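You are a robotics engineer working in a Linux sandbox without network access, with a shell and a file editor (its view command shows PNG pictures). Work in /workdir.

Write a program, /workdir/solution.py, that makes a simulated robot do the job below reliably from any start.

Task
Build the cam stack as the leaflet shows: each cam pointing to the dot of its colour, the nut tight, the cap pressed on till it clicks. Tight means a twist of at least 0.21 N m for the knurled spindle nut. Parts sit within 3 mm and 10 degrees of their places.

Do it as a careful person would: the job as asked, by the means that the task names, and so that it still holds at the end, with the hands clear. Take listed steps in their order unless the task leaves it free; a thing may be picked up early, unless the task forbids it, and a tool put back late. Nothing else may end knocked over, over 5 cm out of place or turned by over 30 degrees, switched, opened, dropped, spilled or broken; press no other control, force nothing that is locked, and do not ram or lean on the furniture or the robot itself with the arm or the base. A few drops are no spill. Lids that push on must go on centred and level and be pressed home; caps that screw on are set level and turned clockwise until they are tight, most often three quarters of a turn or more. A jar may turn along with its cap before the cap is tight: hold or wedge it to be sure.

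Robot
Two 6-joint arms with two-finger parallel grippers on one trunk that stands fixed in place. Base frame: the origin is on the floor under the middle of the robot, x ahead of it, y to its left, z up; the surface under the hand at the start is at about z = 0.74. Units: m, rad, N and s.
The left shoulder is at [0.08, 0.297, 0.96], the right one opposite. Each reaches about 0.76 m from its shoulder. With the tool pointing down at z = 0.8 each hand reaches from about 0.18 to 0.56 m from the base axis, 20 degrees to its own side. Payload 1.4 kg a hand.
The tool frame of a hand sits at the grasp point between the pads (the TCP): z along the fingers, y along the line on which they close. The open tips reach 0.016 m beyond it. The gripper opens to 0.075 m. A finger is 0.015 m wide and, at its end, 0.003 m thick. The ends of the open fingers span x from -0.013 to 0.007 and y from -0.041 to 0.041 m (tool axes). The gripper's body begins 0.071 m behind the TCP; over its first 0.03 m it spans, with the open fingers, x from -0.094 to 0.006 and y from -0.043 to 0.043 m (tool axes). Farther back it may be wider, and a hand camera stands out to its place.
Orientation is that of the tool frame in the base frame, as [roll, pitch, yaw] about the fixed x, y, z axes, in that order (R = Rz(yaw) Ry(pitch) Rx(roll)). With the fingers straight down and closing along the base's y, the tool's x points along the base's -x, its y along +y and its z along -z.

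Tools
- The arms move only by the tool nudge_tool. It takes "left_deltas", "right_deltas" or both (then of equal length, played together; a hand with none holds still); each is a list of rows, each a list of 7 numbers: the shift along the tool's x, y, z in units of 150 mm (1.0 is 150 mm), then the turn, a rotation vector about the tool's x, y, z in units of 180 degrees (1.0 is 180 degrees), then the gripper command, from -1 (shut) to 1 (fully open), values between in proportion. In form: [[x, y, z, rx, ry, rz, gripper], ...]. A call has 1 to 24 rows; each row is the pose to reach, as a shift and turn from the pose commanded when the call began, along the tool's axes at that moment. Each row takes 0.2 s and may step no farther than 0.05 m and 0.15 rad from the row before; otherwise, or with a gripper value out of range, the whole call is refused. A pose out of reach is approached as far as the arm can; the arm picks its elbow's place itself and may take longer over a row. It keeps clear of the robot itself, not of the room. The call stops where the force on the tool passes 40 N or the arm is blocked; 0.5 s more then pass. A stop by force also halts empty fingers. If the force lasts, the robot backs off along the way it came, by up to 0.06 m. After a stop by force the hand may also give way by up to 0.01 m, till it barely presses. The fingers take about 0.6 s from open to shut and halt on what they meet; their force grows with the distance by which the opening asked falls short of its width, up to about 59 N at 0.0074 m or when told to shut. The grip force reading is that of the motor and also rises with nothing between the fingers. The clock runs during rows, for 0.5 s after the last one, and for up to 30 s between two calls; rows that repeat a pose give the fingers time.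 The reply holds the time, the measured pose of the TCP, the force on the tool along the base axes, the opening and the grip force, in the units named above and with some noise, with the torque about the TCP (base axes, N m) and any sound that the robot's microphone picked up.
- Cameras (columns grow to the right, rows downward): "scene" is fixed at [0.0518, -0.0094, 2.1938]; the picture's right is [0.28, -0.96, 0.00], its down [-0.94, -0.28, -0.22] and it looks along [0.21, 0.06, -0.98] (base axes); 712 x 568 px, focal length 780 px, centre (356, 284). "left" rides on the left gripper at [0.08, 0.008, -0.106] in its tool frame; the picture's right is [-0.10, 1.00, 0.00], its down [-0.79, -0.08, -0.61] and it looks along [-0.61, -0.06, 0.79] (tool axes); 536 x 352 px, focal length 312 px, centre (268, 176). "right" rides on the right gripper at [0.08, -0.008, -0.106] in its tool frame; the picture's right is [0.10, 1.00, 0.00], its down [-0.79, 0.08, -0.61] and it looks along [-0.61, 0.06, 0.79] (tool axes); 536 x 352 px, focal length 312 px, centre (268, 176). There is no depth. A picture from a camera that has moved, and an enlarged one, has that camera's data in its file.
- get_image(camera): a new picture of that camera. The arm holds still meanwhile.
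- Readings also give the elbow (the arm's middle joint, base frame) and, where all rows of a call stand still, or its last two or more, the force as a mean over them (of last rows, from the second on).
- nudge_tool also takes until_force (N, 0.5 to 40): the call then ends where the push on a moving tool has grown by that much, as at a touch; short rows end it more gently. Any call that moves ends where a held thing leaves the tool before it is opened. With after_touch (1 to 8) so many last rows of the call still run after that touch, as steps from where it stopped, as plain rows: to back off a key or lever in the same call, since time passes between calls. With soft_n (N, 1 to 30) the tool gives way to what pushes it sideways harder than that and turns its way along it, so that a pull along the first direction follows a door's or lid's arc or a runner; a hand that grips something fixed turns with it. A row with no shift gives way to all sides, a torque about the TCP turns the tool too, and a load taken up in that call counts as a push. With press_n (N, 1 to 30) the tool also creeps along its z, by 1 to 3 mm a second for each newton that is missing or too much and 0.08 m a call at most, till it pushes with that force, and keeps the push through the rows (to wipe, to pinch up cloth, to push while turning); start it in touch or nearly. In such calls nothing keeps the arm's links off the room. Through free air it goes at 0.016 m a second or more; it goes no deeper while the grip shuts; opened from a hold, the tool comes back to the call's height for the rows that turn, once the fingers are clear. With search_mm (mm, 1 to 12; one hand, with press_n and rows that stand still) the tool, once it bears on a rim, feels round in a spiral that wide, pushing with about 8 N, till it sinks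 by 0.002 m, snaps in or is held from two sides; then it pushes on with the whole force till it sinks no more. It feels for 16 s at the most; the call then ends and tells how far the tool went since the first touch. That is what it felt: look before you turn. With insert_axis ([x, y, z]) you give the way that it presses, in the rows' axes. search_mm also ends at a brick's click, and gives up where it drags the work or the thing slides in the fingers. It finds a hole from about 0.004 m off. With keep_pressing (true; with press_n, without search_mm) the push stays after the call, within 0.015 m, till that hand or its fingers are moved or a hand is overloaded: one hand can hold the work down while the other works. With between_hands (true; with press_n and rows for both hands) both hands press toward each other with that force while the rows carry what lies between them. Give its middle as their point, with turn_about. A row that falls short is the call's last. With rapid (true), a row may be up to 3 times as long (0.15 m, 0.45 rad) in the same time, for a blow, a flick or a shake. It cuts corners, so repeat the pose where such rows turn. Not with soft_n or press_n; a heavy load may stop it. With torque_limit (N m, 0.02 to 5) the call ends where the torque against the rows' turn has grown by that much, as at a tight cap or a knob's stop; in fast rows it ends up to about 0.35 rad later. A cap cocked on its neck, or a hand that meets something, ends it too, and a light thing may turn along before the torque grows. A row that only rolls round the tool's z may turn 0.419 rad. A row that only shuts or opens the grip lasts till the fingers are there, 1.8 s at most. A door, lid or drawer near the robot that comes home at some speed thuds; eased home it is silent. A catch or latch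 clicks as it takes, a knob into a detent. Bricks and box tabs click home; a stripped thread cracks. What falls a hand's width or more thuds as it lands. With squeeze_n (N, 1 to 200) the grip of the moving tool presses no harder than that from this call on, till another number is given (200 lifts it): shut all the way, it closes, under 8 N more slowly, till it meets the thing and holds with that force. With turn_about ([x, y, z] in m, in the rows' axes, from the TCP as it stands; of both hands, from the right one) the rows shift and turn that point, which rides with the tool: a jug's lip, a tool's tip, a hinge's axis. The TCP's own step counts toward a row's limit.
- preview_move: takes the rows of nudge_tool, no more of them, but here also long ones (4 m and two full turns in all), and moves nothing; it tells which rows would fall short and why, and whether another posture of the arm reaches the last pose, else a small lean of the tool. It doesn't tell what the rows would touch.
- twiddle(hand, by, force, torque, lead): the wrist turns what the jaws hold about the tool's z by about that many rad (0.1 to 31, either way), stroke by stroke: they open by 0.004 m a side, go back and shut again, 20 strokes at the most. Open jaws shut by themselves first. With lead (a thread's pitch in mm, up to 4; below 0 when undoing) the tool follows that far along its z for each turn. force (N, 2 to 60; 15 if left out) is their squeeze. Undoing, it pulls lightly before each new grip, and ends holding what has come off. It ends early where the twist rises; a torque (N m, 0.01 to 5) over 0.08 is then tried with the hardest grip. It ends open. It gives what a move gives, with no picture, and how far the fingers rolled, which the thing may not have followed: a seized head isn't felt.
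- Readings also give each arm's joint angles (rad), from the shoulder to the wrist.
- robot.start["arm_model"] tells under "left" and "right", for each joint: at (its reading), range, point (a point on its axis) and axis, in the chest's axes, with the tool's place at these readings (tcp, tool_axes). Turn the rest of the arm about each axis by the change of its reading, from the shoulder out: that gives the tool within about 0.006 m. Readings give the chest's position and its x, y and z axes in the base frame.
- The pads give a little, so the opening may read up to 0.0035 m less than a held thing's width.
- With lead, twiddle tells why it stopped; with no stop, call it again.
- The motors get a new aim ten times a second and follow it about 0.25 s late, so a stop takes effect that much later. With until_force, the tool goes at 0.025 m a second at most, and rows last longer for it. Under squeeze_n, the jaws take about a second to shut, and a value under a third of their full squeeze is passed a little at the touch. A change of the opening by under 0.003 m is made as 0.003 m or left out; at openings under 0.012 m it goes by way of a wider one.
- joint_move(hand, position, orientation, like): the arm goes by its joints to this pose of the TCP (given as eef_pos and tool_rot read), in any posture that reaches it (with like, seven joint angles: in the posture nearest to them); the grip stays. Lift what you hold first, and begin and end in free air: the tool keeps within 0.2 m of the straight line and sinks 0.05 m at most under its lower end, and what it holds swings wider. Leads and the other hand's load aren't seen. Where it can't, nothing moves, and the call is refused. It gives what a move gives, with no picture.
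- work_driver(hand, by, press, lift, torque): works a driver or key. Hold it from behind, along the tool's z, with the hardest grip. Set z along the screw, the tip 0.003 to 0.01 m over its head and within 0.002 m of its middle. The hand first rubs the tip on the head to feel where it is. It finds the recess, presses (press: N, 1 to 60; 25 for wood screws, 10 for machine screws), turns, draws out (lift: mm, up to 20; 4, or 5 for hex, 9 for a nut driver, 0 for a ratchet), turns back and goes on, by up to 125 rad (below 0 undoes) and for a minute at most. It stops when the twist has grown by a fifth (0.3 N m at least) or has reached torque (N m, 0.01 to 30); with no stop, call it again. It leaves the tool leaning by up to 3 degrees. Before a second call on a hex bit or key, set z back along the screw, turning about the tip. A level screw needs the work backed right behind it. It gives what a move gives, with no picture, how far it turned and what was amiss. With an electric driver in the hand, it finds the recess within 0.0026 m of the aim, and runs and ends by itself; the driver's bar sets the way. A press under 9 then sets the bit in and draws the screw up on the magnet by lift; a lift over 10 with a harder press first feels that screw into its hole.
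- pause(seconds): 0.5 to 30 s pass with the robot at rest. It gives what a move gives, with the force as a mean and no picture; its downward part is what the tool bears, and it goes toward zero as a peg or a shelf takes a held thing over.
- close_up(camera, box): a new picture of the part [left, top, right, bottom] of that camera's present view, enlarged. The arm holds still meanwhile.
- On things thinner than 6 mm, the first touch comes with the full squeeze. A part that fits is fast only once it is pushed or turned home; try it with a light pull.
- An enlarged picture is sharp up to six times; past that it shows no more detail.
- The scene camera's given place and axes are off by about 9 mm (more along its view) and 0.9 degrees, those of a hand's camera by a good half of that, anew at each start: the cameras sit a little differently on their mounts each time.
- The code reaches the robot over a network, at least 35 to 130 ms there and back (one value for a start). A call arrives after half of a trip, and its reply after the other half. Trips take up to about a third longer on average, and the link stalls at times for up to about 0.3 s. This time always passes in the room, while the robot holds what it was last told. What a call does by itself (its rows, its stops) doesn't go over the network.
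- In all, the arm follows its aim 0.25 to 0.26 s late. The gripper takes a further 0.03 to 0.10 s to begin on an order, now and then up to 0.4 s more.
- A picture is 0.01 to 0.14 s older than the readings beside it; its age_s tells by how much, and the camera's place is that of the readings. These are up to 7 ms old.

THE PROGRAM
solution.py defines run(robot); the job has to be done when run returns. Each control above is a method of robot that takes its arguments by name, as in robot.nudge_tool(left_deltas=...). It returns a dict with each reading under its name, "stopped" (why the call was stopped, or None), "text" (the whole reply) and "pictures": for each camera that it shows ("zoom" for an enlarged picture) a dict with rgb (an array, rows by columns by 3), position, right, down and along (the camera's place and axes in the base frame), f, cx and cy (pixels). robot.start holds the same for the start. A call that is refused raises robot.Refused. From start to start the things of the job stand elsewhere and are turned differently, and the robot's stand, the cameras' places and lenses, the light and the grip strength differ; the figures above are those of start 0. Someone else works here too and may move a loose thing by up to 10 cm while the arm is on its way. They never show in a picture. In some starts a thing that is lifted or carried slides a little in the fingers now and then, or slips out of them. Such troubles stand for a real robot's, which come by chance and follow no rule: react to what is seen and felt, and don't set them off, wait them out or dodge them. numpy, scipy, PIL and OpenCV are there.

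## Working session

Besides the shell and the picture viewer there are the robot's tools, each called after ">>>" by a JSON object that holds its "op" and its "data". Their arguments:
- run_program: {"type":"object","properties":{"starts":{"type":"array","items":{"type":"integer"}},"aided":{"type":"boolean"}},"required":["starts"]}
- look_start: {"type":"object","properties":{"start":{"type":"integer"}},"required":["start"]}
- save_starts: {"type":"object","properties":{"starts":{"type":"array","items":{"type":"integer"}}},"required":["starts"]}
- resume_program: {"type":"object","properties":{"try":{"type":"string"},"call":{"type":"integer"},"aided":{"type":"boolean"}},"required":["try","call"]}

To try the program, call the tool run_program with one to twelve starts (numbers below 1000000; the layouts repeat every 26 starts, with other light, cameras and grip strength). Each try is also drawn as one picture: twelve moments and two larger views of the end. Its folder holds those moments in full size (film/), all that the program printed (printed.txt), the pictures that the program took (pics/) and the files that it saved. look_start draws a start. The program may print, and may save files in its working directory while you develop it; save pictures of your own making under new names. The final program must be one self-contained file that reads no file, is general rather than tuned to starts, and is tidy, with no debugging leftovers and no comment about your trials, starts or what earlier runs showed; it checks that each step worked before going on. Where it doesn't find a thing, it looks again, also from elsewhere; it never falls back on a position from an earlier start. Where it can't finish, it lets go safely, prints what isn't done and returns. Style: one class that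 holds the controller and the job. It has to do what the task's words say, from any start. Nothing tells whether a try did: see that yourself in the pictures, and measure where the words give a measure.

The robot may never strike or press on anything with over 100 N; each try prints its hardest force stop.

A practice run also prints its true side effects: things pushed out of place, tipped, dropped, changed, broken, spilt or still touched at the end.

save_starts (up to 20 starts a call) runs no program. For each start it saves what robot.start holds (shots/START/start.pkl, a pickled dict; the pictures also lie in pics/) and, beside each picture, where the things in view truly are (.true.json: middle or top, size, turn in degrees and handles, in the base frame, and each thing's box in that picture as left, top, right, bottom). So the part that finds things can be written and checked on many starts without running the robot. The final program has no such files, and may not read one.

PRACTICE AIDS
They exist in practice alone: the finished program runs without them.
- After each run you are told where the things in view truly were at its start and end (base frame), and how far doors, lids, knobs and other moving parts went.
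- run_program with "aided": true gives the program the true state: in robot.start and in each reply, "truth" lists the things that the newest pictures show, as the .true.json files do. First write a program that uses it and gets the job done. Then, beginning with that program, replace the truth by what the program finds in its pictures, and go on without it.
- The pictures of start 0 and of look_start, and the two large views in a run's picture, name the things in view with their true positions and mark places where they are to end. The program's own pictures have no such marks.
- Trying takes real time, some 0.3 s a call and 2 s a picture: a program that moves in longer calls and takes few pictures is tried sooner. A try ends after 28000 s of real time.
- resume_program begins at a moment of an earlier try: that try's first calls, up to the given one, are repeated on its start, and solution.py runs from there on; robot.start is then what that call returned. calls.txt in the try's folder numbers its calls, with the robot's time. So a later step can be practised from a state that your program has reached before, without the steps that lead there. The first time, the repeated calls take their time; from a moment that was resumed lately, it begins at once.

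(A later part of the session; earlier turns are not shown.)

```bash
cd /workdir/dev && cat g1.py g2.py
```

```text
    # ------------------------------------------------------- keeping clear of things

    @staticmethod
    def hand_balls(opening):
        """Balls (x, y, z, radius) that fill the hand, in tool axes."""
        balls = []
        for z, back, thick in FIN:
            radius = thick / 2
            count = int((7 - back - thick) / max(thick, 3)) + 2
            balls += [[x, side * (opening / MM / 2 + radius), z, radius]
                      for x in np.linspace(back + radius, 7 - radius, count) for side in (1, -1)]
        balls += [[x, y, -82, 22] for x in (-76, -55, -34, -13) for y in (-26, 0, 26)]
        balls += [[-44, 0, z, 40] for z in (-125, -160, -195)] + [[80, 0, -106, 20], [45, 0, -115, 15]]
        return np.array(balls) * MM

    def obstacles(self, arm, spare=()):
        """Boxes (pose, three half sizes) and cylinders (pose, radius and half height) that the arm has to avoid."""
        if self.bare is None:
            return [(frame([0.55, 0, TABLE]), (0.2, 1, PIN_TOP + 0.01)), (frame([0, 0, TABLE]), (1, 1, 0.05))] + BODY
        things = [(frame([0, 0, TABLE - 1]), (2, 2, 1))] + [(board, BOARD + [0.001, 0.001, 0]) for board in self.boards] + BODY
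        things += [(self.tool(other) @ frame([-0.02, 0, -0.1]), (0.11, 0.12)) for other in self.arms if other is not arm]
        bodies = [(part.kind, part.pose) for part in self.parts if not any(part is other for other in spare)]
        if 'stand' not in spare:
            things += [(self.stand, size) for size in ((STAND_RADIUS, DECK), (0.008, HEX_TOP), (0.005, PIN_TOP))]
            bodies += [(kind, self.stand @ seat) for kind, seat in self.stacked]
        for kind, pose in bodies:
            things.append((pose, (kind.radius, kind.half)))
            if kind.keyed:
                things.append((pose @ frame([0.02, 0, 0]), (0.011, kind.half)))
        return things

    @staticmethod
    def distances(points, things):
        """How far each point lies outside the nearest of the things."""
        nearest = np.full(points.shape[:-1], np.inf)
        for pose, size in things:
            local = np.abs(apply(inverse(pose), points))
            if len(size) == 2:
                local = np.stack([np.hypot(local[..., 0], local[..., 1]), local[..., 2]], axis=-1)
            beyond = local - size
            nearest = np.minimum(nearest, np.linalg.norm(np.maximum(beyond, 0), axis=-1) + np.minimum(beyond.max(axis=-1), 0))
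        return nearest

    def clearance(self, arm, path, things, opening=None, loaded=True):
        """The room around the hand, its load and the forearm at each of the joint positions."""
        balls = self.hand_balls(arm.opening if opening is None else opening)
        if loaded and arm.held is not None:
            shape = arm.held.kind.shape
            balls = np.vstack([balls, np.c_[apply(arm.held.grasp, shape.points[::23]), np.zeros(len(shape.points[::23]))]])
        points = []
        for joints in path:
            pose, _, links = self.chain(arm, joints + self.bias(arm))
            points.append(np.vstack([apply(pose, balls[:, :3]), np.linspace(links[2], links[3], 5), links[4]]))
        return (self.distances(np.array(points), things) - np.r_[balls[:, 3], [0.055] * 6]).min(axis=1)

    def travel(self, arm, goal):
        """Goes to the joint position through free air, by way of raised positions where the direct way is too close."""
        things = self.obstacles(arm)
        ends = self.clearance(arm, [arm.joints, goal], things)
        routes = [np.array([arm.joints, arm.joints + first, goal + last, goal]) for first in LIFTS for last in LIFTS]
        routes = [route for route in routes if min(self.room(arm, joints) for joints in route[1:3]) > -0.01]
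        best, most = None, -np.inf
        for route in sorted(routes, key=lambda route: np.linalg.norm(np.diff(route, axis=0) * LEVERS, axis=1).sum()):
            path = np.vstack([np.linspace(a, b, int(np.linalg.norm((b - a) * LEVERS) / 0.015) + 2)[1:] for a, b in zip(route, route[1:])])
            away = np.linalg.norm((path[:, None] - route[[0, -1]]) * LEVERS, axis=2)
            wanted = np.minimum((ends - 0.003 + 0.15 * away).min(axis=1), 0.035)
            spare = (self.clearance(arm, path, things) - wanted).min()
            if spare > most:
                best, most = path, spare
            if spare >= 0:
                break
        if most < -0.012:
            raise Trouble('the %s arm has no free way' % arm.name)
        if not self.follow(arm, best):
            raise Trouble('the %s arm was stopped on its way' % arm.name)

    def park(self, arm):
        rest = self.solve(arm, frame(REST * [1, arm.sign, 1], DOWN))
        if np.abs(rest - arm.joints).max() > 0.15:
            self.travel(arm, rest)

    def take_turn(self, arm):
        """Clears the way for this arm."""
        for other in self.arms:
            if other is not arm:
                self.park(other)

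    # ---------------------------------------------------------------- looking about

    def face(self, arm, point, distance, swing=0.0):
        """Moves the camera to where it shows the point above the fingers. Tells whether there is such a place."""
        lens = self.lens(arm)
        ahead = lens[:3, 3] + np.outer(distance * np.array([1, 1.15, 1.3, 1.5]), lens[:3, :3] @ unit(np.array([0, -0.28, 1])))
        azimuth = heading(point - SHOULDER * [1, arm.sign, 1]) + swing
        options = []
        for k, turn, tilt in itertools.product(range(4), np.arange(-40, 41, 20) * DEG, np.arange(-16, 50, 8) * DEG):
            rotation = aimed(azimuth + turn, tilt)
            joints = self.solve(arm, frame(point - rotation @ ahead[k], rotation), 0.1)
            if joints is not None:
                options.append((0.2 * k + abs(turn) + abs(tilt), joints))
        things = self.obstacles(arm)
        for _, joints in sorted(options, key=lambda option: option[0]):
            if self.clearance(arm, [joints], things)[0] > 0.03:
                self.travel(arm, joints)
                return True
        return False

    def scan(self, arm):
        """Pictures of all of the table that the arm can reach."""
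        self.take_turn(arm)
        views = []
        for reach, bearing in SCAN:
            point = SHOULDER * [1, arm.sign, 0] + TABLE * UP + rot_z(arm.sign * bearing * DEG) @ [reach, 0, 0]
            if self.face(arm, point, 0.34):
                views.append(self.look(arm))
        return views

    def see_stand(self, arm):
        """Measures the stand from where the hand is, searching the whole view if it has been moved."""
        return self.track_stand([self.look_at_stand(arm, self.stand)]) or self.sight_stand(arm)

    def study_stand(self, arm, views):
        """Finds the stand in the views and looks at it from three sides, which shows the arm's errors."""
        sightings = [found for found in map(self.spot_stand, views) if found is not None]
        if not sightings:
            return False
        place, seen = max(sightings, key=lambda found: found.score * found.seen).pose[:3, 3], 0
        for swing in (0, 60 * DEG, -60 * DEG):
            if self.face(arm, place + 0.03 * UP, 0.3, swing) and (self.see_stand(arm) if seen else self.sight_stand(arm)):
                place, seen = self.stand[:3, 3], seen + 1
        return seen >= 2

    def survey(self):
        """Finds the stand, the boards and all loose parts."""
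        views, found = [], False
        for arm in self.arms:
            own = self.scan(arm)
            if self.bare is None:
                self.calibrate_camera(arm, own)
            views += own
            found |= self.study_stand(arm, views)
        if not found:
            raise Trouble('the stand is not to be seen')
        views = [self.refresh(view) for view in views]
        self.map_table(views)
        self.list_parts(views)

    # ------------------------------------------------------------------ planning

    def seat(self):
        """The kind of the next part and where it belongs on the stand."""
        name = ORDER[len(self.stacked)]
        kind = self.kinds['cam' if name in DOTS else name]
        height = STEP + sum(2 * below.half for below, _ in self.stacked) + kind.half
        return kind, frame(height * UP, rot_z(60 * DEG * DOTS.index(name) if kind.keyed else 0))

    @staticmethod
    def face_up(kind, grasp):
        """The grasp, with a part that has two like faces taken to show its upper one to the hand."""
        return grasp @ frame(rotation=rot_x(np.pi)) if kind.flips and grasp[2, 2] > 0 else grasp

    @staticmethod
    def slant(grasp):
        """How far the fingers point outward from straight down while the part that they hold is level."""
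        return np.arctan2(-grasp[0, 2], -grasp[2, 2])

    def strain(self, arm, joints):
        """A cost that grows toward the ends of the joints' ranges."""
        return np.inf if joints is None else np.sum(0.03 / np.minimum(joints - arm.limits[:, 0], arm.limits[:, 1] - joints))

    def over_stand(self, grasp, yaw, height):
        """The tool's pose that holds a part on the spindle's axis."""
        return self.stand @ frame(height * UP, rot_z(yaw)) @ inverse(grasp)

    def lowest(self, grasp):
        """How far down the spindle the next part can be guided before the pin meets the gripper's body."""
        return max(self.seat()[1][2, 3], PIN_TOP - (grasp[2, 3] + 0.056) / max(-grasp[2, 2], 0.7))

    def plan_place(self, arm, grasp, margin=0.09):
        """The cost of bringing the next part onto the spindle in this grasp, and the best yaw for it."""
        kind, seat = self.seat()
        grasp = self.face_up(kind, grasp)
        slant, best = self.slant(grasp), (np.inf, None)
        if not -20 * DEG < slant < 42 * DEG:
            return best
        ahead = heading(self.stand[:3, 3] - SHOULDER * [1, arm.sign, 1]) - self.errors[-1] - heading(grasp[1, :3]) + np.pi / 2
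        for yaw in [heading(seat[:3, 0])] if kind.keyed else ahead + np.array([0, -35, 35]) * DEG:
            heights = (PIN_TOP + kind.half + HOVER, self.lowest(grasp))
            cost = max(self.strain(arm, self.solve(arm, self.over_stand(grasp, yaw, height), margin)) for height in heights)
            best = min(best, (cost + (slant / (35 * DEG)) ** 2, yaw), key=lambda option: option[0])
        return best

    def resting(self, kind, pose):
        """The pose that a part let go on the table falls into, and the cost of that fall and of the regrasps it leaves."""
        axis = pose[:3, 2]
        rests = [(UP, 0, 55), (-UP, 0, 55)] if kind.flips else [(UP, 0, 35), (unit(axis * [1, 1, 0] + 1e-9), 1, 22), (-UP, 2, 35)]
        cost, way = min(((REGRASP * more + 2 * (angle_between(axis, way) / (limit * DEG)) ** 4, way) for way, more, limit in rests),
                        key=lambda option: option[0])
        rest = frame(pose[:3, 3], turn_onto(axis, way) @ pose[:3, :3])
        return raised(rest, self.support(rest[:3, 3]) - apply(rest, kind.shape.points[::7])[:, 2].min()), cost

    def detour(self, kind, grasp):
        """What it costs to set a part down from this grasp and pick it up again."""
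        slant = self.slant(grasp)
        rests = [(0, 0, 55), (180, 0, 55)] if kind.flips else [(0, 0, 35), (90, 1, 22), (-90, 1, 22), (180, 2, 35)]
        return REGRASP + min(REGRASP * more + 2 * (max(abs(wrap(slant - (turn + 8) * DEG)) / DEG - 36, 0) / limit) ** 2 for turn, more, limit in rests)

    @staticmethod
    def backed(pose, distance):
        """The tool drawn back and up from the pose, in the plane of its fingers."""
        return frame(pose[:3, 3] + distance * unit(UP - pose[2, 1] * pose[:3, 1] - pose[:3, 2]), pose[:3, :3])

    def snug(self, arm, part, turn):
        """The best place for the tool, turned so against the part, where the pads cover its side and the hand is clear."""
        kind, opening = part.kind, 2 * part.kind.radius + GAPE
        band = np.outer(np.linspace(*kind.band, 10), UP)
        line = SEATS[:, None] + (band - band.mean(axis=0)) @ turn
        inside = np.minimum(np.minimum(FINGER[5, 2] - line[..., 2], 0.6 * (FINGER[4, 0] - line[..., 0])), 0.7 * (line[..., 0] - line[..., 2] + 0.0205))
        cover = np.clip(inside / 0.002, 0, 1).mean(axis=1)
        places = apply(part.pose, band.mean(axis=0) - SEATS @ turn.T)
        rotation, balls = part.pose[:3, :3] @ turn, self.hand_balls(opening)
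        things = self.obstacles(arm, [part])
        near = [thing for thing in things if self.distances(places[0], [thing]) < 0.15]
        room = (self.distances(places[:, None] + balls[:, :3] @ rotation.T, near) - balls[:, 3]).min(axis=1)
        costs = 2 * (1 - cover) + np.linalg.norm(SEATS - PAD, axis=1) / 0.02 + 0.3 * (0.0015 / np.maximum(room, 1e-5)) ** 2
        k = np.argmin(np.where(cover > 0.45, costs, np.inf))
        pose = frame(places[k], rotation)
        path = [self.solve(arm, self.backed(pose, distance)) for distance in np.linspace(0, APPROACH, 5)]
        if room[k] < 0.0005 or any(joints is None for joints in path) or self.clearance(arm, path, things, opening, False).min() < 0:
            return None
        return Record(arm=arm, pose=pose, turn=turn, opening=opening, hover=path[-1], cost=costs[k])

    def plan_pick(self, part, present=None):
        """The best way to grip the part across its diameter; it favours the posture that the present arm is in."""
        kind, options, worths = part.kind, [], {}
        for azimuth, tilt in itertools.product(np.arange(0, 360, 10), np.arange(-176, 181, 4)):
            if kind.keyed and abs(np.sin(azimuth * DEG)) > 0.51:
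                continue
            turn = aimed(azimuth * DEG, tilt * DEG)
            hold = frame(np.mean(kind.band) * UP - turn @ PAD, turn)
            pose = part.pose @ hold
            if pose[2, 2] > -0.55 or pose[2, 0] > 0.68 or abs(pose[2, 1]) > 0.6:
                continue
            for arm in self.arms:
                joints = self.solve(arm, pose, 0.07)
                if joints is not None:
                    key = arm.name, tilt, azimuth * kind.keyed
                    if key not in worths:
                        worths[key] = min(self.plan_place(arm, inverse(hold))[0], self.detour(kind, inverse(hold)))
                    cost = worths[key] + self.strain(arm, joints) + 2 * pose[2, 1] ** 2 + 0.5 * kind.keyed * np.sin(azimuth * DEG) ** 2
                    if present is not None:
                        cost += min(np.linalg.norm(spin_of(pose[:3, :3] @ self.tool(arm)[:3, :3].T)), 0.6) if arm is present else 1
                    options.append((cost, arm, turn))
        best = None
        for cost, arm, turn in sorted(options, key=lambda option: option[0]):
            if best is not None and cost + 0.3 > best.cost:
                break
            plan = self.snug(arm, part, turn)
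            if plan is not None and (best is None or cost + plan.cost < best.cost):
                best, plan.cost = plan, cost + plan.cost
        return best

    def free_spots(self, arm, spare=()):
        """The table's cells, and how far each lies from the nearest thing or from what is not bare table."""
        under = np.linalg.norm(GRID - self.stand[:2, 3], axis=2) < STAND_RADIUS + 0.012
        self.bare |= under
        bare = cv2.morphologyEx(self.bare.astype(np.uint8), cv2.MORPH_CLOSE, np.ones((13, 13)))
        cells = np.dstack([GRID, np.full(GRID.shape[:2], TABLE + 0.006)])
        return cv2.distanceTransform(bare, cv2.DIST_L2, 5) * CELL, self.distances(cells, self.obstacles(arm, spare)[1:])

    def plan_stage(self, arm):
        """Where and how to set the held part down so that it can be picked up better: the tool's pose and the part's."""
        kind, grasp = arm.held.kind, arm.held.grasp
        shoulder = SHOULDER[:2] * [1, arm.sign]
        costs = ((np.linalg.norm(GRID - shoulder, axis=2) - 0.3) / 0.1) ** 2 + (0.06 / np.maximum(np.minimum(*self.free_spots(arm)), 1e-3)) ** 4
        costs += 0.5 * np.linalg.norm(GRID - self.stand[:2, 3], axis=2)
        options, things = [], self.obstacles(arm)
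        balls = self.hand_balls(2 * kind.radius + GAPE)
        for _ in range(3):
            spot, rent = GRID.reshape(-1, 2)[costs.argmin()], costs.min()
            costs[np.linalg.norm(GRID - spot, axis=2) < 0.08] = np.inf
            for swing, tilt in itertools.product(np.arange(-90, 91, 30) * DEG, np.arange(-42, 55, 3) * DEG):
                rotation = aimed(heading(spot - shoulder) + swing, tilt)
                bottom = (apply(grasp, kind.shape.points[::7]) @ rotation[2]).min()
                drop = max(bottom - (balls[:, :3] @ rotation[2] - balls[:, 3]).min(), 0)
                pose = frame([*(spot - rotation[:2] @ grasp[:3, 3]), TABLE + 0.0015 + drop - bottom], rotation)
                path = [self.solve(arm, raised(pose, height), 0.07) for height in (0, APPROACH / 2, APPROACH)]
                if all(joints is not None for joints in path):
                    rest, cost = self.resting(kind, pose @ grasp)
                    cost += 0.3 * rent + (drop / 0.004) ** 2 + self.strain(arm, path[0]) + angle_between(rest[:3, 2], (pose @ grasp)[:3, 2])
                    options.append((cost, pose, rest, path))
        best, tried = None, 0
        for cost, pose, rest, path in sorted(options, key=lambda option: option[0]):
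            if tried == 6 or best is not None and cost + 2.5 > best[0]:
                break
            if self.clearance(arm, path, things, 2 * kind.radius + GAPE, False).min() > 0.001:
                again, tried = self.plan_pick(Record(kind=kind, pose=rest)), tried + 1
                if again is not None and (best is None or cost + again.cost < best[0]):
                    best = cost + again.cost, pose, rest
        if best is None:
            raise Trouble('there is no place to set the %s down' % kind.name)
        return best[1:]

    def plan_drag(self):
        """Where the stand should be for both hands to reach over it, as near as a straight slide can bring it."""
        here = self.stand[:2, 3]
        edge, room = self.free_spots(self.arms[0], ['stand'])
        reach = [np.maximum(np.linalg.norm(GRID - SHOULDER[:2] * [1, arm.sign], axis=2) - 0.425, 0) for arm in self.arms]
        costs = (reach[0] / 0.03) ** 2 + (reach[1] / 0.045) ** 2 + np.linalg.norm(GRID - here, axis=2) + (np.maximum(0.36 - GRID[..., 0], 0) / 0.02) ** 2
        costs += (0.02 / np.maximum(room - STAND_RADIUS, 0.005)) ** 2 + np.where(edge > STAND_RADIUS + 0.006, 0, 100)
        start = np.rint((here - GRID[0, 0]) / CELL).astype(int)
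        for cell in np.transpose(np.unravel_index(np.argsort(costs, axis=None), costs.shape)):
            if costs[tuple(cell)] > costs[tuple(start)] - 0.6:
                return None
            way = tuple(np.rint(np.linspace(start, cell, 30)).astype(int).T)
            if room[way].min() >= min(STAND_RADIUS + 0.012, room[tuple(start)] - 0.002):
                return GRID[tuple(cell)]

    def plan_tow(self, goal, only=None):
        """The arm, and its poses at both ends, that hold the spindle lowest down while it slides to the goal."""
        options = []
        for arm, swing, tilt in itertools.product([only] if only else self.arms, np.arange(0, 360, 30) * DEG, np.arange(35, 66, 5) * DEG):
            rotation, things = aimed(self.errors[-1] + swing, tilt), self.obstacles(arm)
            for height in np.arange(0.04, 0.11, 0.005):
                start = frame(self.stand[:3, 3] + height * UP - rotation @ [-0.004, 0, 0.002], rotation)
                end = frame(start[:3, 3] + [*(goal - self.stand[:2, 3]), 0], rotation)
                entry = frame(start[:3, 3] - 0.05 * unit(rotation[:, 2] * [1, 1, 0]), rotation)
                path = [self.solve(arm, pose, 0.08) for pose in (start, entry, end, end @ inverse(start) @ entry)]
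                if any(joints is None for joints in path):
                    break
                if min(self.clearance(arm, path[:2], things, 0.045).min(),
                       self.clearance(arm, [*np.linspace(path[0], path[2], 6), path[3]], self.obstacles(arm, ['stand']), 0.045).min() - 0.008) > 0.004:
                    askew = np.abs(np.cross(rotation[:, 2], unit(end[:3, 3] - start[:3, 3]))[2])
                    options.append((height / 0.02 + askew + max(self.strain(arm, joints) for joints in path), arm, entry, start, end))
                    break
        if not options:
            raise Trouble('the stand is out of reach')
        return min(options, key=lambda option: option[0])[1:]
```

```bash
cd /workdir/dev && cat v1.py shapes.py v2.py
```

```text
    # ------------------------------------------------------------------ shapes

    @staticmethod
    def lathe(profile, angles=None, closed=True, spacing=1.0, faint=()):
        """Edge samples of a body given by loops (radius, height) in mm; a radius may vary with the angle."""
        angles = np.arange(72) * 5 * DEG if angles is None else angles
        loops = np.array([np.c_[r * np.cos(angles), r * np.sin(angles), np.full(len(angles), z)] for r, z in profile])
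        ahead = np.roll(loops, -1, axis=1)
        normals = unit(np.cross(np.roll(ahead, -1, axis=0) - loops, np.roll(loops, -1, axis=0) - ahead))
        rows = []
        for k in range(len(loops)):
            if closed or 0 < k < len(loops) - 1:
                length = np.linalg.norm(ahead[k] - loops[k], axis=1)
                rows.append(np.c_[(loops[k] + ahead[k]) / 2, unit(ahead[k] - loops[k]), normals[k - 1], normals[k],
                                  length, np.full(len(angles), 0.3 if k in faint else 1.0)])
            rise = loops[(k + 1) % len(loops)] - loops[k]
            if (closed or k < len(loops) - 1) and abs(rise[0, 2]) > 1.2:
                count = int(np.ceil(abs(rise[0, 2]) / spacing))
                for share in (np.arange(count) + 0.5) / count:
                    rows.append(np.c_[loops[k] + share * rise, unit(rise), np.roll(normals[k], 1, axis=0), normals[k],
                                      np.linalg.norm(rise, axis=1) / count, np.ones(len(angles))])
        return np.vstack(rows)

    @staticmethod
    def shape(edges, slabs):
        """A shape from edge samples and from solid slabs (bottom, top, inner radius, outer radius), all in mm."""
        creased = np.einsum('ij,ij->i', edges[:, 6:9], edges[:, 9:12]) < np.cos(25 * DEG)
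        slabs = [(z0 * MM, z1 * MM, np.broadcast_to(r0, 360) * MM, np.broadcast_to(r1, 360) * MM)
                 for z0, z1, r0, r1 in slabs]
        points = edges[:, :3] * MM
        middle = (points.min(axis=0) + points.max(axis=0)) / 2
        return Record(points=points, tangents=edges[:, 3:6], left=edges[:, 6:9], right=edges[:, 9:12],
                      length=edges[:, 12] * MM, trust=edges[:, 13], creased=creased, slabs=slabs,
                      middle=middle, span=np.linalg.norm(points - middle, axis=1).max())

    @staticmethod
    def hexagon(flats, angles):
        return flats / 2 / np.cos(angles % (60 * DEG) - 30 * DEG)

    @staticmethod
    def teardrop(base, nose, tip, angles):
        """Radius of the hull of a circle at the origin and a smaller one whose far side lies at tip."""
        normals = np.arange(1440) * 0.25 * DEG
        support = np.maximum(base, (tip - nose) * np.cos(normals) + nose)
        return (support / np.maximum(np.cos(angles[:, None] - normals), 1e-6)).min(axis=1)

    @staticmethod
    def hidden(points, eye, bodies):
        """Which points are screened from the eye by one of the (shape, pose) bodies."""
        blocked = np.zeros(len(points), bool)
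        for shape, pose in bodies:
            back = inverse(pose)
            start = apply(back, points)
            way = unit(apply(back, eye) - start)
            rate = np.where(np.abs(way[:, 2]) < 1e-6, 1e-6, way[:, 2])
            level = np.maximum(np.einsum('ij,ij->i', way[:, :2], way[:, :2]), 1e-9)
            nearest = -np.einsum('ij,ij->i', start[:, :2], way[:, :2]) / level
            miss = np.linalg.norm(start[:, :2] + nearest[:, None] * way[:, :2], axis=1)
            for bottom, top, inner, outer in shape.slabs:
                half = np.sqrt(np.maximum(outer.max() ** 2 - miss ** 2, 0) / level)
                a, b = (bottom - start[:, 2]) / rate, (top - start[:, 2]) / rate
                enter = np.maximum(np.maximum(np.minimum(a, b), nearest - half), 0.3 * MM)
                leave = np.minimum(np.maximum(a, b), nearest + half)
                rays = np.flatnonzero((leave > enter) & ~blocked)
                steps = enter[rays, None] + (leave - enter)[rays, None] * np.linspace(0.01, 0.99, 9)
                x = start[rays, 0, None] + steps * way[rays, 0, None]
                y = start[rays, 1, None] + steps * way[rays, 1, None]
                sector, radius = np.rint(np.arctan2(y, x) / DEG).astype(int) % 360, np.hypot(x, y)
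                blocked[rays] = ((radius > inner[sector]) & (radius < outer[sector])).any(axis=1)
        return blocked

    def visible(self, shape, pose, eye, others=()):
        """Indices of the edge samples that show from the eye, and whether each lies on an outline."""
        towards = apply(inverse(pose), eye) - shape.points
        left = np.einsum('ij,ij->i', shape.left, towards) > 0
        right = np.einsum('ij,ij->i', shape.right, towards) > 0
        index = np.flatnonzero((left != right) | (left & shape.creased))
        index = index[~self.hidden(apply(pose, shape.points[index]), eye, [(shape, pose), *others])]
        return index, (left != right)[index]

    # ---------------------------------------------------------------- pictures

    @staticmethod
    def make_view(picture, pose):
        """A picture with the pose of its camera (columns: right, down, along, position)."""
        rgb = np.asarray(picture['rgb'])
        return Record(rgb=rgb, smooth=cv2.GaussianBlur(rgb.astype(np.float32), (0, 0), 0.8), pose=pose, f=picture['f'],
                      centre=np.array([picture['cx'], picture['cy']]) - 0.5, size=np.array(rgb.shape[1::-1]),
                      free=np.ones(rgb.shape[:2], bool))

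    @staticmethod
    def project(view, points):
        local = apply(inverse(view.pose), points)
        return view.centre + view.f * local[..., :2] / np.maximum(local[..., 2:], 1e-3)

    @staticmethod
    def ray(view, pixels):
        flat = (np.asarray(pixels, float) - view.centre) / view.f
        return unit(np.concatenate([flat, np.ones_like(flat[..., :1])], axis=-1)) @ view.pose[:3, :3].T

    def on_plane(self, view, pixels, height):
        way = self.ray(view, pixels)
        return view.pose[:3, 3] + way * (height - view.pose[2, 3]) / np.minimum(way[..., 2:], -1e-3)

    def outline(self, view, shape, pose, index):
        """Pixels, unit normals, pixel lengths and pose Jacobians of edge samples, and which are in free view."""
        points = apply(pose, shape.points[index])
        local = apply(inverse(view.pose), points)
        depth = np.maximum(local[:, 2:], 1e-3)
        flat = local[:, :2] / depth
        pixels = view.centre + view.f * flat
        tangent = shape.tangents[index] @ (view.pose[:3, :3].T @ pose[:3, :3]).T
        tangent = view.f * (tangent[:, :2] - flat * tangent[:, 2:]) / depth
        normals = unit(tangent[:, ::-1] * [1, -1])
        pull = (view.f * np.c_[normals, -(normals * flat).sum(axis=1)] / depth) @ view.pose[:3, :3].T
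        inside = ((pixels > 3) & (pixels < view.size - 4)).all(axis=1) & (local[:, 2] > 0.02)
        inside[inside] = view.free[pixels[inside, 1].astype(int), pixels[inside, 0].astype(int)]
        return (pixels, normals, np.linalg.norm(tangent, axis=1) * shape.length[index],
                np.c_[pull, np.cross(points - pose[:3, 3], pull)], inside)

    @staticmethod
    def contrast(view, pixels, normals, span):
        """Colour contrast across edges, at whole-pixel offsets from -span to span along their normals."""
        offsets = np.arange(-span - 1, span + 2)
        line = (pixels[:, None] + offsets[:, None] * normals[:, None]).astype(np.float32)
        side = (normals[:, None, ::-1] * [1.5, -1.5]).astype(np.float32)
        colour = sum(cv2.remap(view.smooth, line + k * side, None, cv2.INTER_LINEAR, borderMode=cv2.BORDER_REPLICATE)
                     for k in (-1, 0, 1)) / 3
        change = colour[:, 2:] - colour[:, :-2]
        grey = change.mean(axis=2)
        hue = ((change - grey[..., None]) ** 2).sum(axis=2)
        return np.sqrt(grey ** 2 + hue) / (colour.mean(axis=(1, 2))[:, None] + 30)

    def edge_offsets(self, view, pixels, normals, sigma):
        """Offset and strength of the likeliest edge near each sample."""
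        span = int(2.5 * sigma) + 2
        level = self.contrast(view, pixels, normals, span)
        low, mid, high = level[:, :-2], level[:, 1:-1], level[:, 2:]
        place = np.arange(-span + 1, span) + np.clip(0.5 * (high - low) / np.maximum(2 * mid - low - high, 1e-6), -1, 1)
        strength = np.where((mid >= low) & (mid > high), mid ** 2 / (mid ** 2 + 0.04 ** 2), 0)
        best = np.argmax(strength * np.sqrt(mid) * np.exp(-0.5 * (place / sigma) ** 2), axis=1)
        rows = np.arange(len(pixels))
        return place[rows, best], strength[rows, best]

    def fit(self, views, shape, pose, sigmas=(8, 5, 3, 2, 1.5, 1.2), others=(), prior=None):
        """Draws the shape's edges onto the pictures' edges. prior is a pose with the inverse covariance of its error."""
        found = Record(pose=pose, score=0.0, seen=0.0, info=np.zeros((6, 6)))
        for sigma in sigmas:
            sets = []
            shown = {}
            for view in views:
                eye = view.pose[:3, 3]
                if eye.tobytes() not in shown:
                    shown[eye.tobytes()] = self.visible(shape, pose, eye, others)
                index, rim = shown[eye.tobytes()]
                pixels, normals, length, jacobian, inside = self.outline(view, shape, pose, index)
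                if inside.sum() > 5:
                    offset, strength = self.edge_offsets(view, pixels[inside], normals[inside], sigma)
                    weight = np.minimum(length, 5) * np.where(rim, 1, 0.6 * shape.trust[index])
                    sets.append(np.c_[jacobian[inside], offset, strength, weight[inside], normals[inside]])
                    found.seen = max(found.seen if len(sets) > 1 else 0, length[inside].sum() / length.sum())
            if not sets:
                return Record(pose=pose, score=0.0, seen=0.0, info=np.zeros((6, 6)))
            data = np.vstack(sets)
            jacobian, offset, strength, weight = data[:, :6], data[:, 6], data[:, 7], data[:, 8]
            damping = np.diag([1 / 0.01 ** 2] * 3 + [1 / 0.3 ** 2] * 3)
            step = np.zeros(6)
            for scale in (sigma, 0.7 * sigma, 0.5 * sigma, 0.5 * sigma):
                trust = weight * strength / (1 + ((offset - jacobian @ step) / scale) ** 2) ** 2 / (10 * sigma ** 2)
                found.info = (jacobian.T * trust) @ jacobian
                system, push = found.info + damping, jacobian.T @ (trust * offset)
                if prior is not None:
                    system, push = system + prior[1], push + prior[1] @ gap(prior[0], pose)
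                step = np.linalg.solve(system, push)
            pose = found.pose = moved(pose, step)
            hits = strength * np.exp(-0.5 * ((offset - jacobian @ step) / 1.0) ** 2)
            ways = weight[:, None] * (data[:, 9:] @ WAYS) ** 2 + 1e-9
            found.score = (hits @ ways / ways.sum(axis=0)).min()
        return found


    def cam_shape(self):
        angles = np.unique(np.r_[0:360:5, 1:10:2, 351:360:2]) * DEG
        every = np.arange(360) * DEG
        rim, hole, mouth = self.teardrop(18, 5, 31, angles), self.hexagon(14.3, angles), self.hexagon(16.3, angles)
        edges = self.lathe([(rim, -4.45), (rim, 4.45), (mouth, 4.45), (hole, 3.45), (hole, -3.45), (mouth, -4.45)], angles)
        return self.shape(edges, [(-4.35, 4.35, self.hexagon(16.5, every), self.teardrop(17.8, 4.8, 30.8, every)),
                                  (-3.45, 3.45, self.hexagon(14.5, every), 17)])

    def tube_shape(self, outer, inner, half, ease=0.5, bevel=0.8):
        edges = self.lathe([(outer - ease, -half), (outer, ease - half), (outer, half - ease), (outer - ease, half),
                            (inner + bevel, half), (inner, half - bevel), (inner, bevel - half), (inner + bevel, -half)])
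        return self.shape(edges, [(0.1 - half, half - 0.1, inner + bevel + 0.1, outer - ease - 0.1),
                                  (bevel - half, half - bevel, inner + 0.1, outer - 0.1)])

    def nut_shape(self):
        edges = self.lathe([(10, -7.5), (10, -2.4), (14.9, -2.4), (15.7, -1.6), (15.7, 6.7), (14.9, 7.5), (5.95, 7.5),
                            (5.15, 6.7), (5.15, -6.7), (5.95, -7.5)], faint=(3, 4))
        return self.shape(edges, [(-2.3, 7.4, 6.05, 14.8), (-1.6, 6.7, 5.25, 15.6), (-7.4, -2.2, 5.95, 9.9)])

    def cap_shape(self):
        edges = self.lathe([(0.01, 1), (4.05, 1), (4.05, -10.2), (4.85, -11), (11, -11), (11, -5.2), (14.1, -3.7),
                            (14.7, -3), (14.7, 8.3), (12.4, 11), (0.01, 11)], closed=False, faint=(6, 7, 8))
        return self.shape(edges, [(-10.9, -5, 4.85, 10.9), (-5.2, 10.9, -1, 10.9), (-3, 8.3, -1, 14.6)])

    def stand_shape(self):
        angles = np.arange(72) * 5 * DEG
        six = self.hexagon(13.92, angles)
        deck, step, shoulder, thread, top = np.array([DECK, STEP, HEX_TOP, THREAD_TOP, PIN_TOP]) / MM
        edges = [self.lathe([(1, 2), (53.5, 2), (53.5, deck - 1.2), (52.3, deck), (1, deck)], np.arange(180) * 2 * DEG, False, 2, (2, 3)),
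                 self.lathe([(20, deck + 0.3), (11.7, deck + 0.3), (11.7, step), (1, step)], angles, False, 2),
                 self.lathe([(11.7, step), (six, step), (six, shoulder - 2), (6.15, shoulder), (4.92, shoulder), (4.92, thread),
                             (3.97, thread + 0.01), (3.97, top - 1.3), (2.67, top), (0.01, top)], angles, False, 2, (2, 3, 4, 5, 6))]
        for centre in DOT_PLACES / MM:
            dot = self.lathe([(7.5, deck - 1), (7.5, deck), (0.01, deck)], angles[::2], False)
            dot[:, :2] += centre[:2]
            dot[:, 6:9] = -UP
            edges.append(dot)
        return self.shape(np.vstack(edges), [(0.1, deck - 1.2, -1, 53.4), (deck - 1, step - 0.1, -1, 11.6),
                                             (step, shoulder - 2, -1, self.hexagon(13.6, np.arange(360) * DEG)),
                                             (shoulder - 2, thread, -1, 4.8), (thread, top - 1.3, -1, 3.85)])

    @staticmethod
    def strokes(corners, left, right, spacing):
        """Edge samples along the straight lines between corners, with the normals of the faces that meet there."""
        rows = []
        for a, b in zip(corners, corners[1:]):
            count = int(np.linalg.norm(b - a) / spacing) + 1
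            rows += [np.r_[a + (b - a) * (k + 0.5) / count, unit(b - a), left, right, np.linalg.norm(b - a) / count, 1] for k in range(count)]
        return rows

    def board_shape(self):
        corners = np.array([[1, 1, 0], [-1, 1, 0], [-1, -1, 0], [1, -1, 0], [1, 1, 0]]) * BOARD / MM
        rows = [self.strokes([a + level * UP * BOARD / MM, b + level * UP * BOARD / MM], unit(a + b), level * UP, 4)
                for a, b in zip(corners, corners[1:]) for level in (-1, 1)]
        return self.shape(np.vstack(rows), [])

    def finger_shape(self):
        sides = [(FINGER + [0, OPEN / 2, 0]) * [1, side, 1] / MM for side in (1, -1)]
        return self.shape(np.vstack([self.strokes(corners, [1, 0, 0], [-1, 0, 0], 1) for corners in sides]), [])
    @staticmethod
    def edge_maps(image):
        """For eight directions of the normal, how clearly an edge runs at each pixel."""
        image = cv2.GaussianBlur(image.astype(np.float32), (0, 0), 0.6)
        light = cv2.blur(image.mean(axis=2), (7, 7)) + 30
        slopes = []
        for order in ((1, 0), (0, 1)):
            slope = cv2.Sobel(image, cv2.CV_32F, *order) / 4
            grey = slope.mean(axis=2, keepdims=True)
            slopes.append(np.concatenate([grey, slope - grey], axis=2) / light[..., None])
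        xx, xy, yy = (slopes[0] ** 2).sum(axis=2), (slopes[0] * slopes[1]).sum(axis=2), (slopes[1] ** 2).sum(axis=2)
        across = [np.sqrt(np.maximum(np.cos(a) ** 2 * xx + np.sin(2 * a) * xy + np.sin(a) ** 2 * yy, 0))
                  for a in np.arange(8) * np.pi / 8]
        maps = []
        for k in range(8):
            clear = np.maximum(across[k] - across[k - 4], 0).astype(np.float32)
            facing = (clear / (across[k] + 1e-6)).astype(np.float32)
            level = clear ** 2 / (clear ** 2 + 0.06 ** 2) * facing
            maps.append(cv2.GaussianBlur(level, (0, 0), 0.8))
        return np.array(maps)

    @staticmethod
    def slide(maps, pixels, normals, span):
        """The mean edge response of a set of samples for every shift up to span pixels."""
        size = 2 * span + 1
        windows = np.lib.stride_tricks.sliding_window_view(maps, (size, size), axis=(1, 2))
        corner = np.clip(np.rint(pixels).astype(int) - span, 0, np.array(windows.shape[2:0:-1]) - 1)
        bins = np.rint(np.arctan2(normals[..., 1], normals[..., 0]) * 8 / np.pi).astype(int) % 8
        return windows[bins, corner[..., 1], corner[..., 0]].mean(axis=-3)


    def make_templates(self, shape, views):
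        """The shape's edges as seen from each (elevation, azimuth), turned in the picture in steps of ten degrees."""
        turns, points, normals, lengths = [], [], [], []
        for polar, azimuth in views:
            rotation = rot_x(np.pi - polar * DEG) @ rot_z(-azimuth * DEG)
            index, rim = self.visible(shape, frame([0, 0, 0.3] - rotation @ shape.middle, rotation), np.zeros(3))
            tangents = (shape.tangents[index] @ rotation.T)[:, :2]
            weight = np.cumsum(np.linalg.norm(tangents, axis=1) * shape.length[index] * np.where(rim, 1, 0.6 * shape.trust[index]))
            chosen = np.searchsorted(weight, (np.arange(56) + 0.5) / 56 * weight[-1])
            for roll in np.arange(36) * 10 * DEG:
                turns.append(rot_z(roll) @ rotation)
                points.append(((shape.points[index[chosen]] - shape.middle) @ turns[-1].T)[:, :2])
                normals.append(tangents[chosen] @ rot_z(roll + np.pi / 2)[:2, :2].T)
                lengths.append(weight[-1])
        return Record(turns=np.array(turns), points=np.array(points), normals=np.array(normals),
                      merit=(np.array(lengths) / max(lengths)) ** 0.3)

    def patch(self, view, point, scale, half):
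        """The view as a camera turned straight at the point would show it, at scale pixels to the metre."""
        eye = view.pose[:3, 3]
        pose = frame(eye, turn_onto(view.pose[:3, 2], point - eye) @ view.pose[:3, :3])
        aimed = Record(pose=pose, f=scale * np.linalg.norm(point - eye), centre=np.array([half, half]))
        pixels = self.project(view, eye + self.ray(aimed, np.dstack(np.mgrid[:2 * half + 1, :2 * half + 1][::-1]))).astype(np.float32)
        source = cv2.GaussianBlur(view.rgb, (0, 0), max(0.4 * view.f / aimed.f, 0.3))
        rgb = cv2.remap(source, pixels, None, cv2.INTER_LINEAR, borderMode=cv2.BORDER_REPLICATE)
        result = self.make_view(dict(rgb=rgb, f=aimed.f, cx=half + 0.5, cy=half + 0.5), pose)
        result.free = cv2.remap(view.free.astype(np.uint8), pixels, None, cv2.INTER_NEAREST) > 0
        return result

    @staticmethod
    def steadiness(pose):
        """Most parts lie level or stand on edge; a leaning one is less likely."""
        lean = np.arccos(min(abs(pose[2, 2]), 1))
        return 0.72 + 0.28 * np.exp(-(min(lean, np.pi / 2 - lean) / (12 * DEG)) ** 4)

    def search(self, view, kind, point, slack=0.007, lying=True):
        """The best fit of a kind of part near the point, whichever way it may be turned."""
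        scale = 26 / kind.shape.span
        span = int(slack * scale) + 1
        patch = self.patch(view, point, scale, 32 + span)
        maps = np.array([cv2.dilate(level, np.ones((2, 2))) for level in self.edge_maps(patch.rgb)])
        maps = np.where(cv2.erode(patch.free.astype(np.uint8), np.ones((5, 5))), maps, np.float32(0.15))
        stock = kind.templates
        pixels = stock.points * scale + patch.centre + 0.5
        scores = np.concatenate([self.slide(maps, pixels[k:k + 200], stock.normals[k:k + 200], span) for k in range(0, len(pixels), 200)])
        scores = scores.reshape(len(pixels), -1)
        merit = scores.max(axis=1) * stock.merit
        turns = patch.pose[:3, :3] @ stock.turns
        level = np.abs(turns[:, 2, 2]) > np.cos(13 * DEG)
        fits = []
        for attempt in range(5):
            k = np.argmax(merit * level if attempt == 0 else merit)
            shift = np.array(np.unravel_index(scores[k].argmax(), (2 * span + 1,) * 2))[::-1] - span
            middle = patch.pose[:3, 3] + self.ray(patch, patch.centre + shift) * patch.f / scale
            pose = frame(middle - turns[k] @ kind.shape.middle, turns[k])
            fits.append(self.fit([patch], kind.shape, pose, (2, 1.5, 1.2), prior=(pose, ROUGH_PRIOR)))
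            fits[-1].merit = stock.merit[k]
            same = turns[:, :, 2] @ turns[k, :, 2]
            same = np.abs(same) if kind.flips else same
            same = np.minimum(same, turns[:, :, 0] @ turns[k, :, 0]) if kind.keyed else same
            merit = np.where(same > np.cos(18 * DEG), 0, merit)
        ratio = max(view.f / patch.f, 1)
        fits.sort(key=lambda found: -found.score * found.merit * self.steadiness(found.pose) ** lying)
        way = unit(point - view.pose[:3, 3])
        axis = fits[0].pose[:3, 2]
        mirrored = moved(fits[0].pose, np.r_[0, 0, 0, spin_of(turn_onto(axis, axis - 2 * (axis @ way) * way))])
        if abs(axis @ way) < 0.4:
            fits[2] = Record(pose=mirrored, merit=fits[0].merit)
        finer = []
        for rough in fits[:3]:
            finer.append(self.fit([view], kind.shape, rough.pose, (1.5 * ratio, ratio, 1.5, 1.2), prior=(rough.pose, ROUGH_PRIOR)))
            finer[-1].merit = rough.merit * self.steadiness(finer[-1].pose) ** lying
        return max(finer, key=lambda found: found.score * found.merit)

    def make_kinds(self):
        """Each kind of part: its radius, half its height, the band of its side that is gripped, and its symmetry."""
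        half_globe = [(polar, 0) for polar in (0, 14, 27, 39, 50, 60, 70, 80, 89)]
        globe = half_globe + [(180 - polar, 0) for polar, _ in half_globe]
        every_side = [(polar, azimuth) for polar, _ in half_globe
                      for azimuth in np.linspace(0, 360, int(1 + 17 * np.sin(polar * DEG)), endpoint=False)]
        kinds = {}
        for name, shape, radius, half, band, views in (
                ('cam', self.cam_shape(), 0.018, 0.0045, (-0.0045, 0.0045), every_side),
                ('ring', self.tube_shape(12, 8.2, 4.5), 0.012, 0.0045, (-0.0045, 0.0045), half_globe),
                ('sleeve', self.tube_shape(9, 4.25, 7), 0.009, 0.007, (-0.007, 0.007), half_globe),
                ('nut', self.nut_shape(), 0.016, 0.0075, (-0.0025, 0.0075), globe),
                ('cap', self.cap_shape(), 0.015, 0.011, (-0.003, 0.0085), globe)):
            kinds[name] = Record(name=name, shape=shape, radius=radius, half=half, band=band, keyed=name == 'cam',
                                 flips=views is not globe, templates=self.make_templates(shape, views))
        return kinds
```

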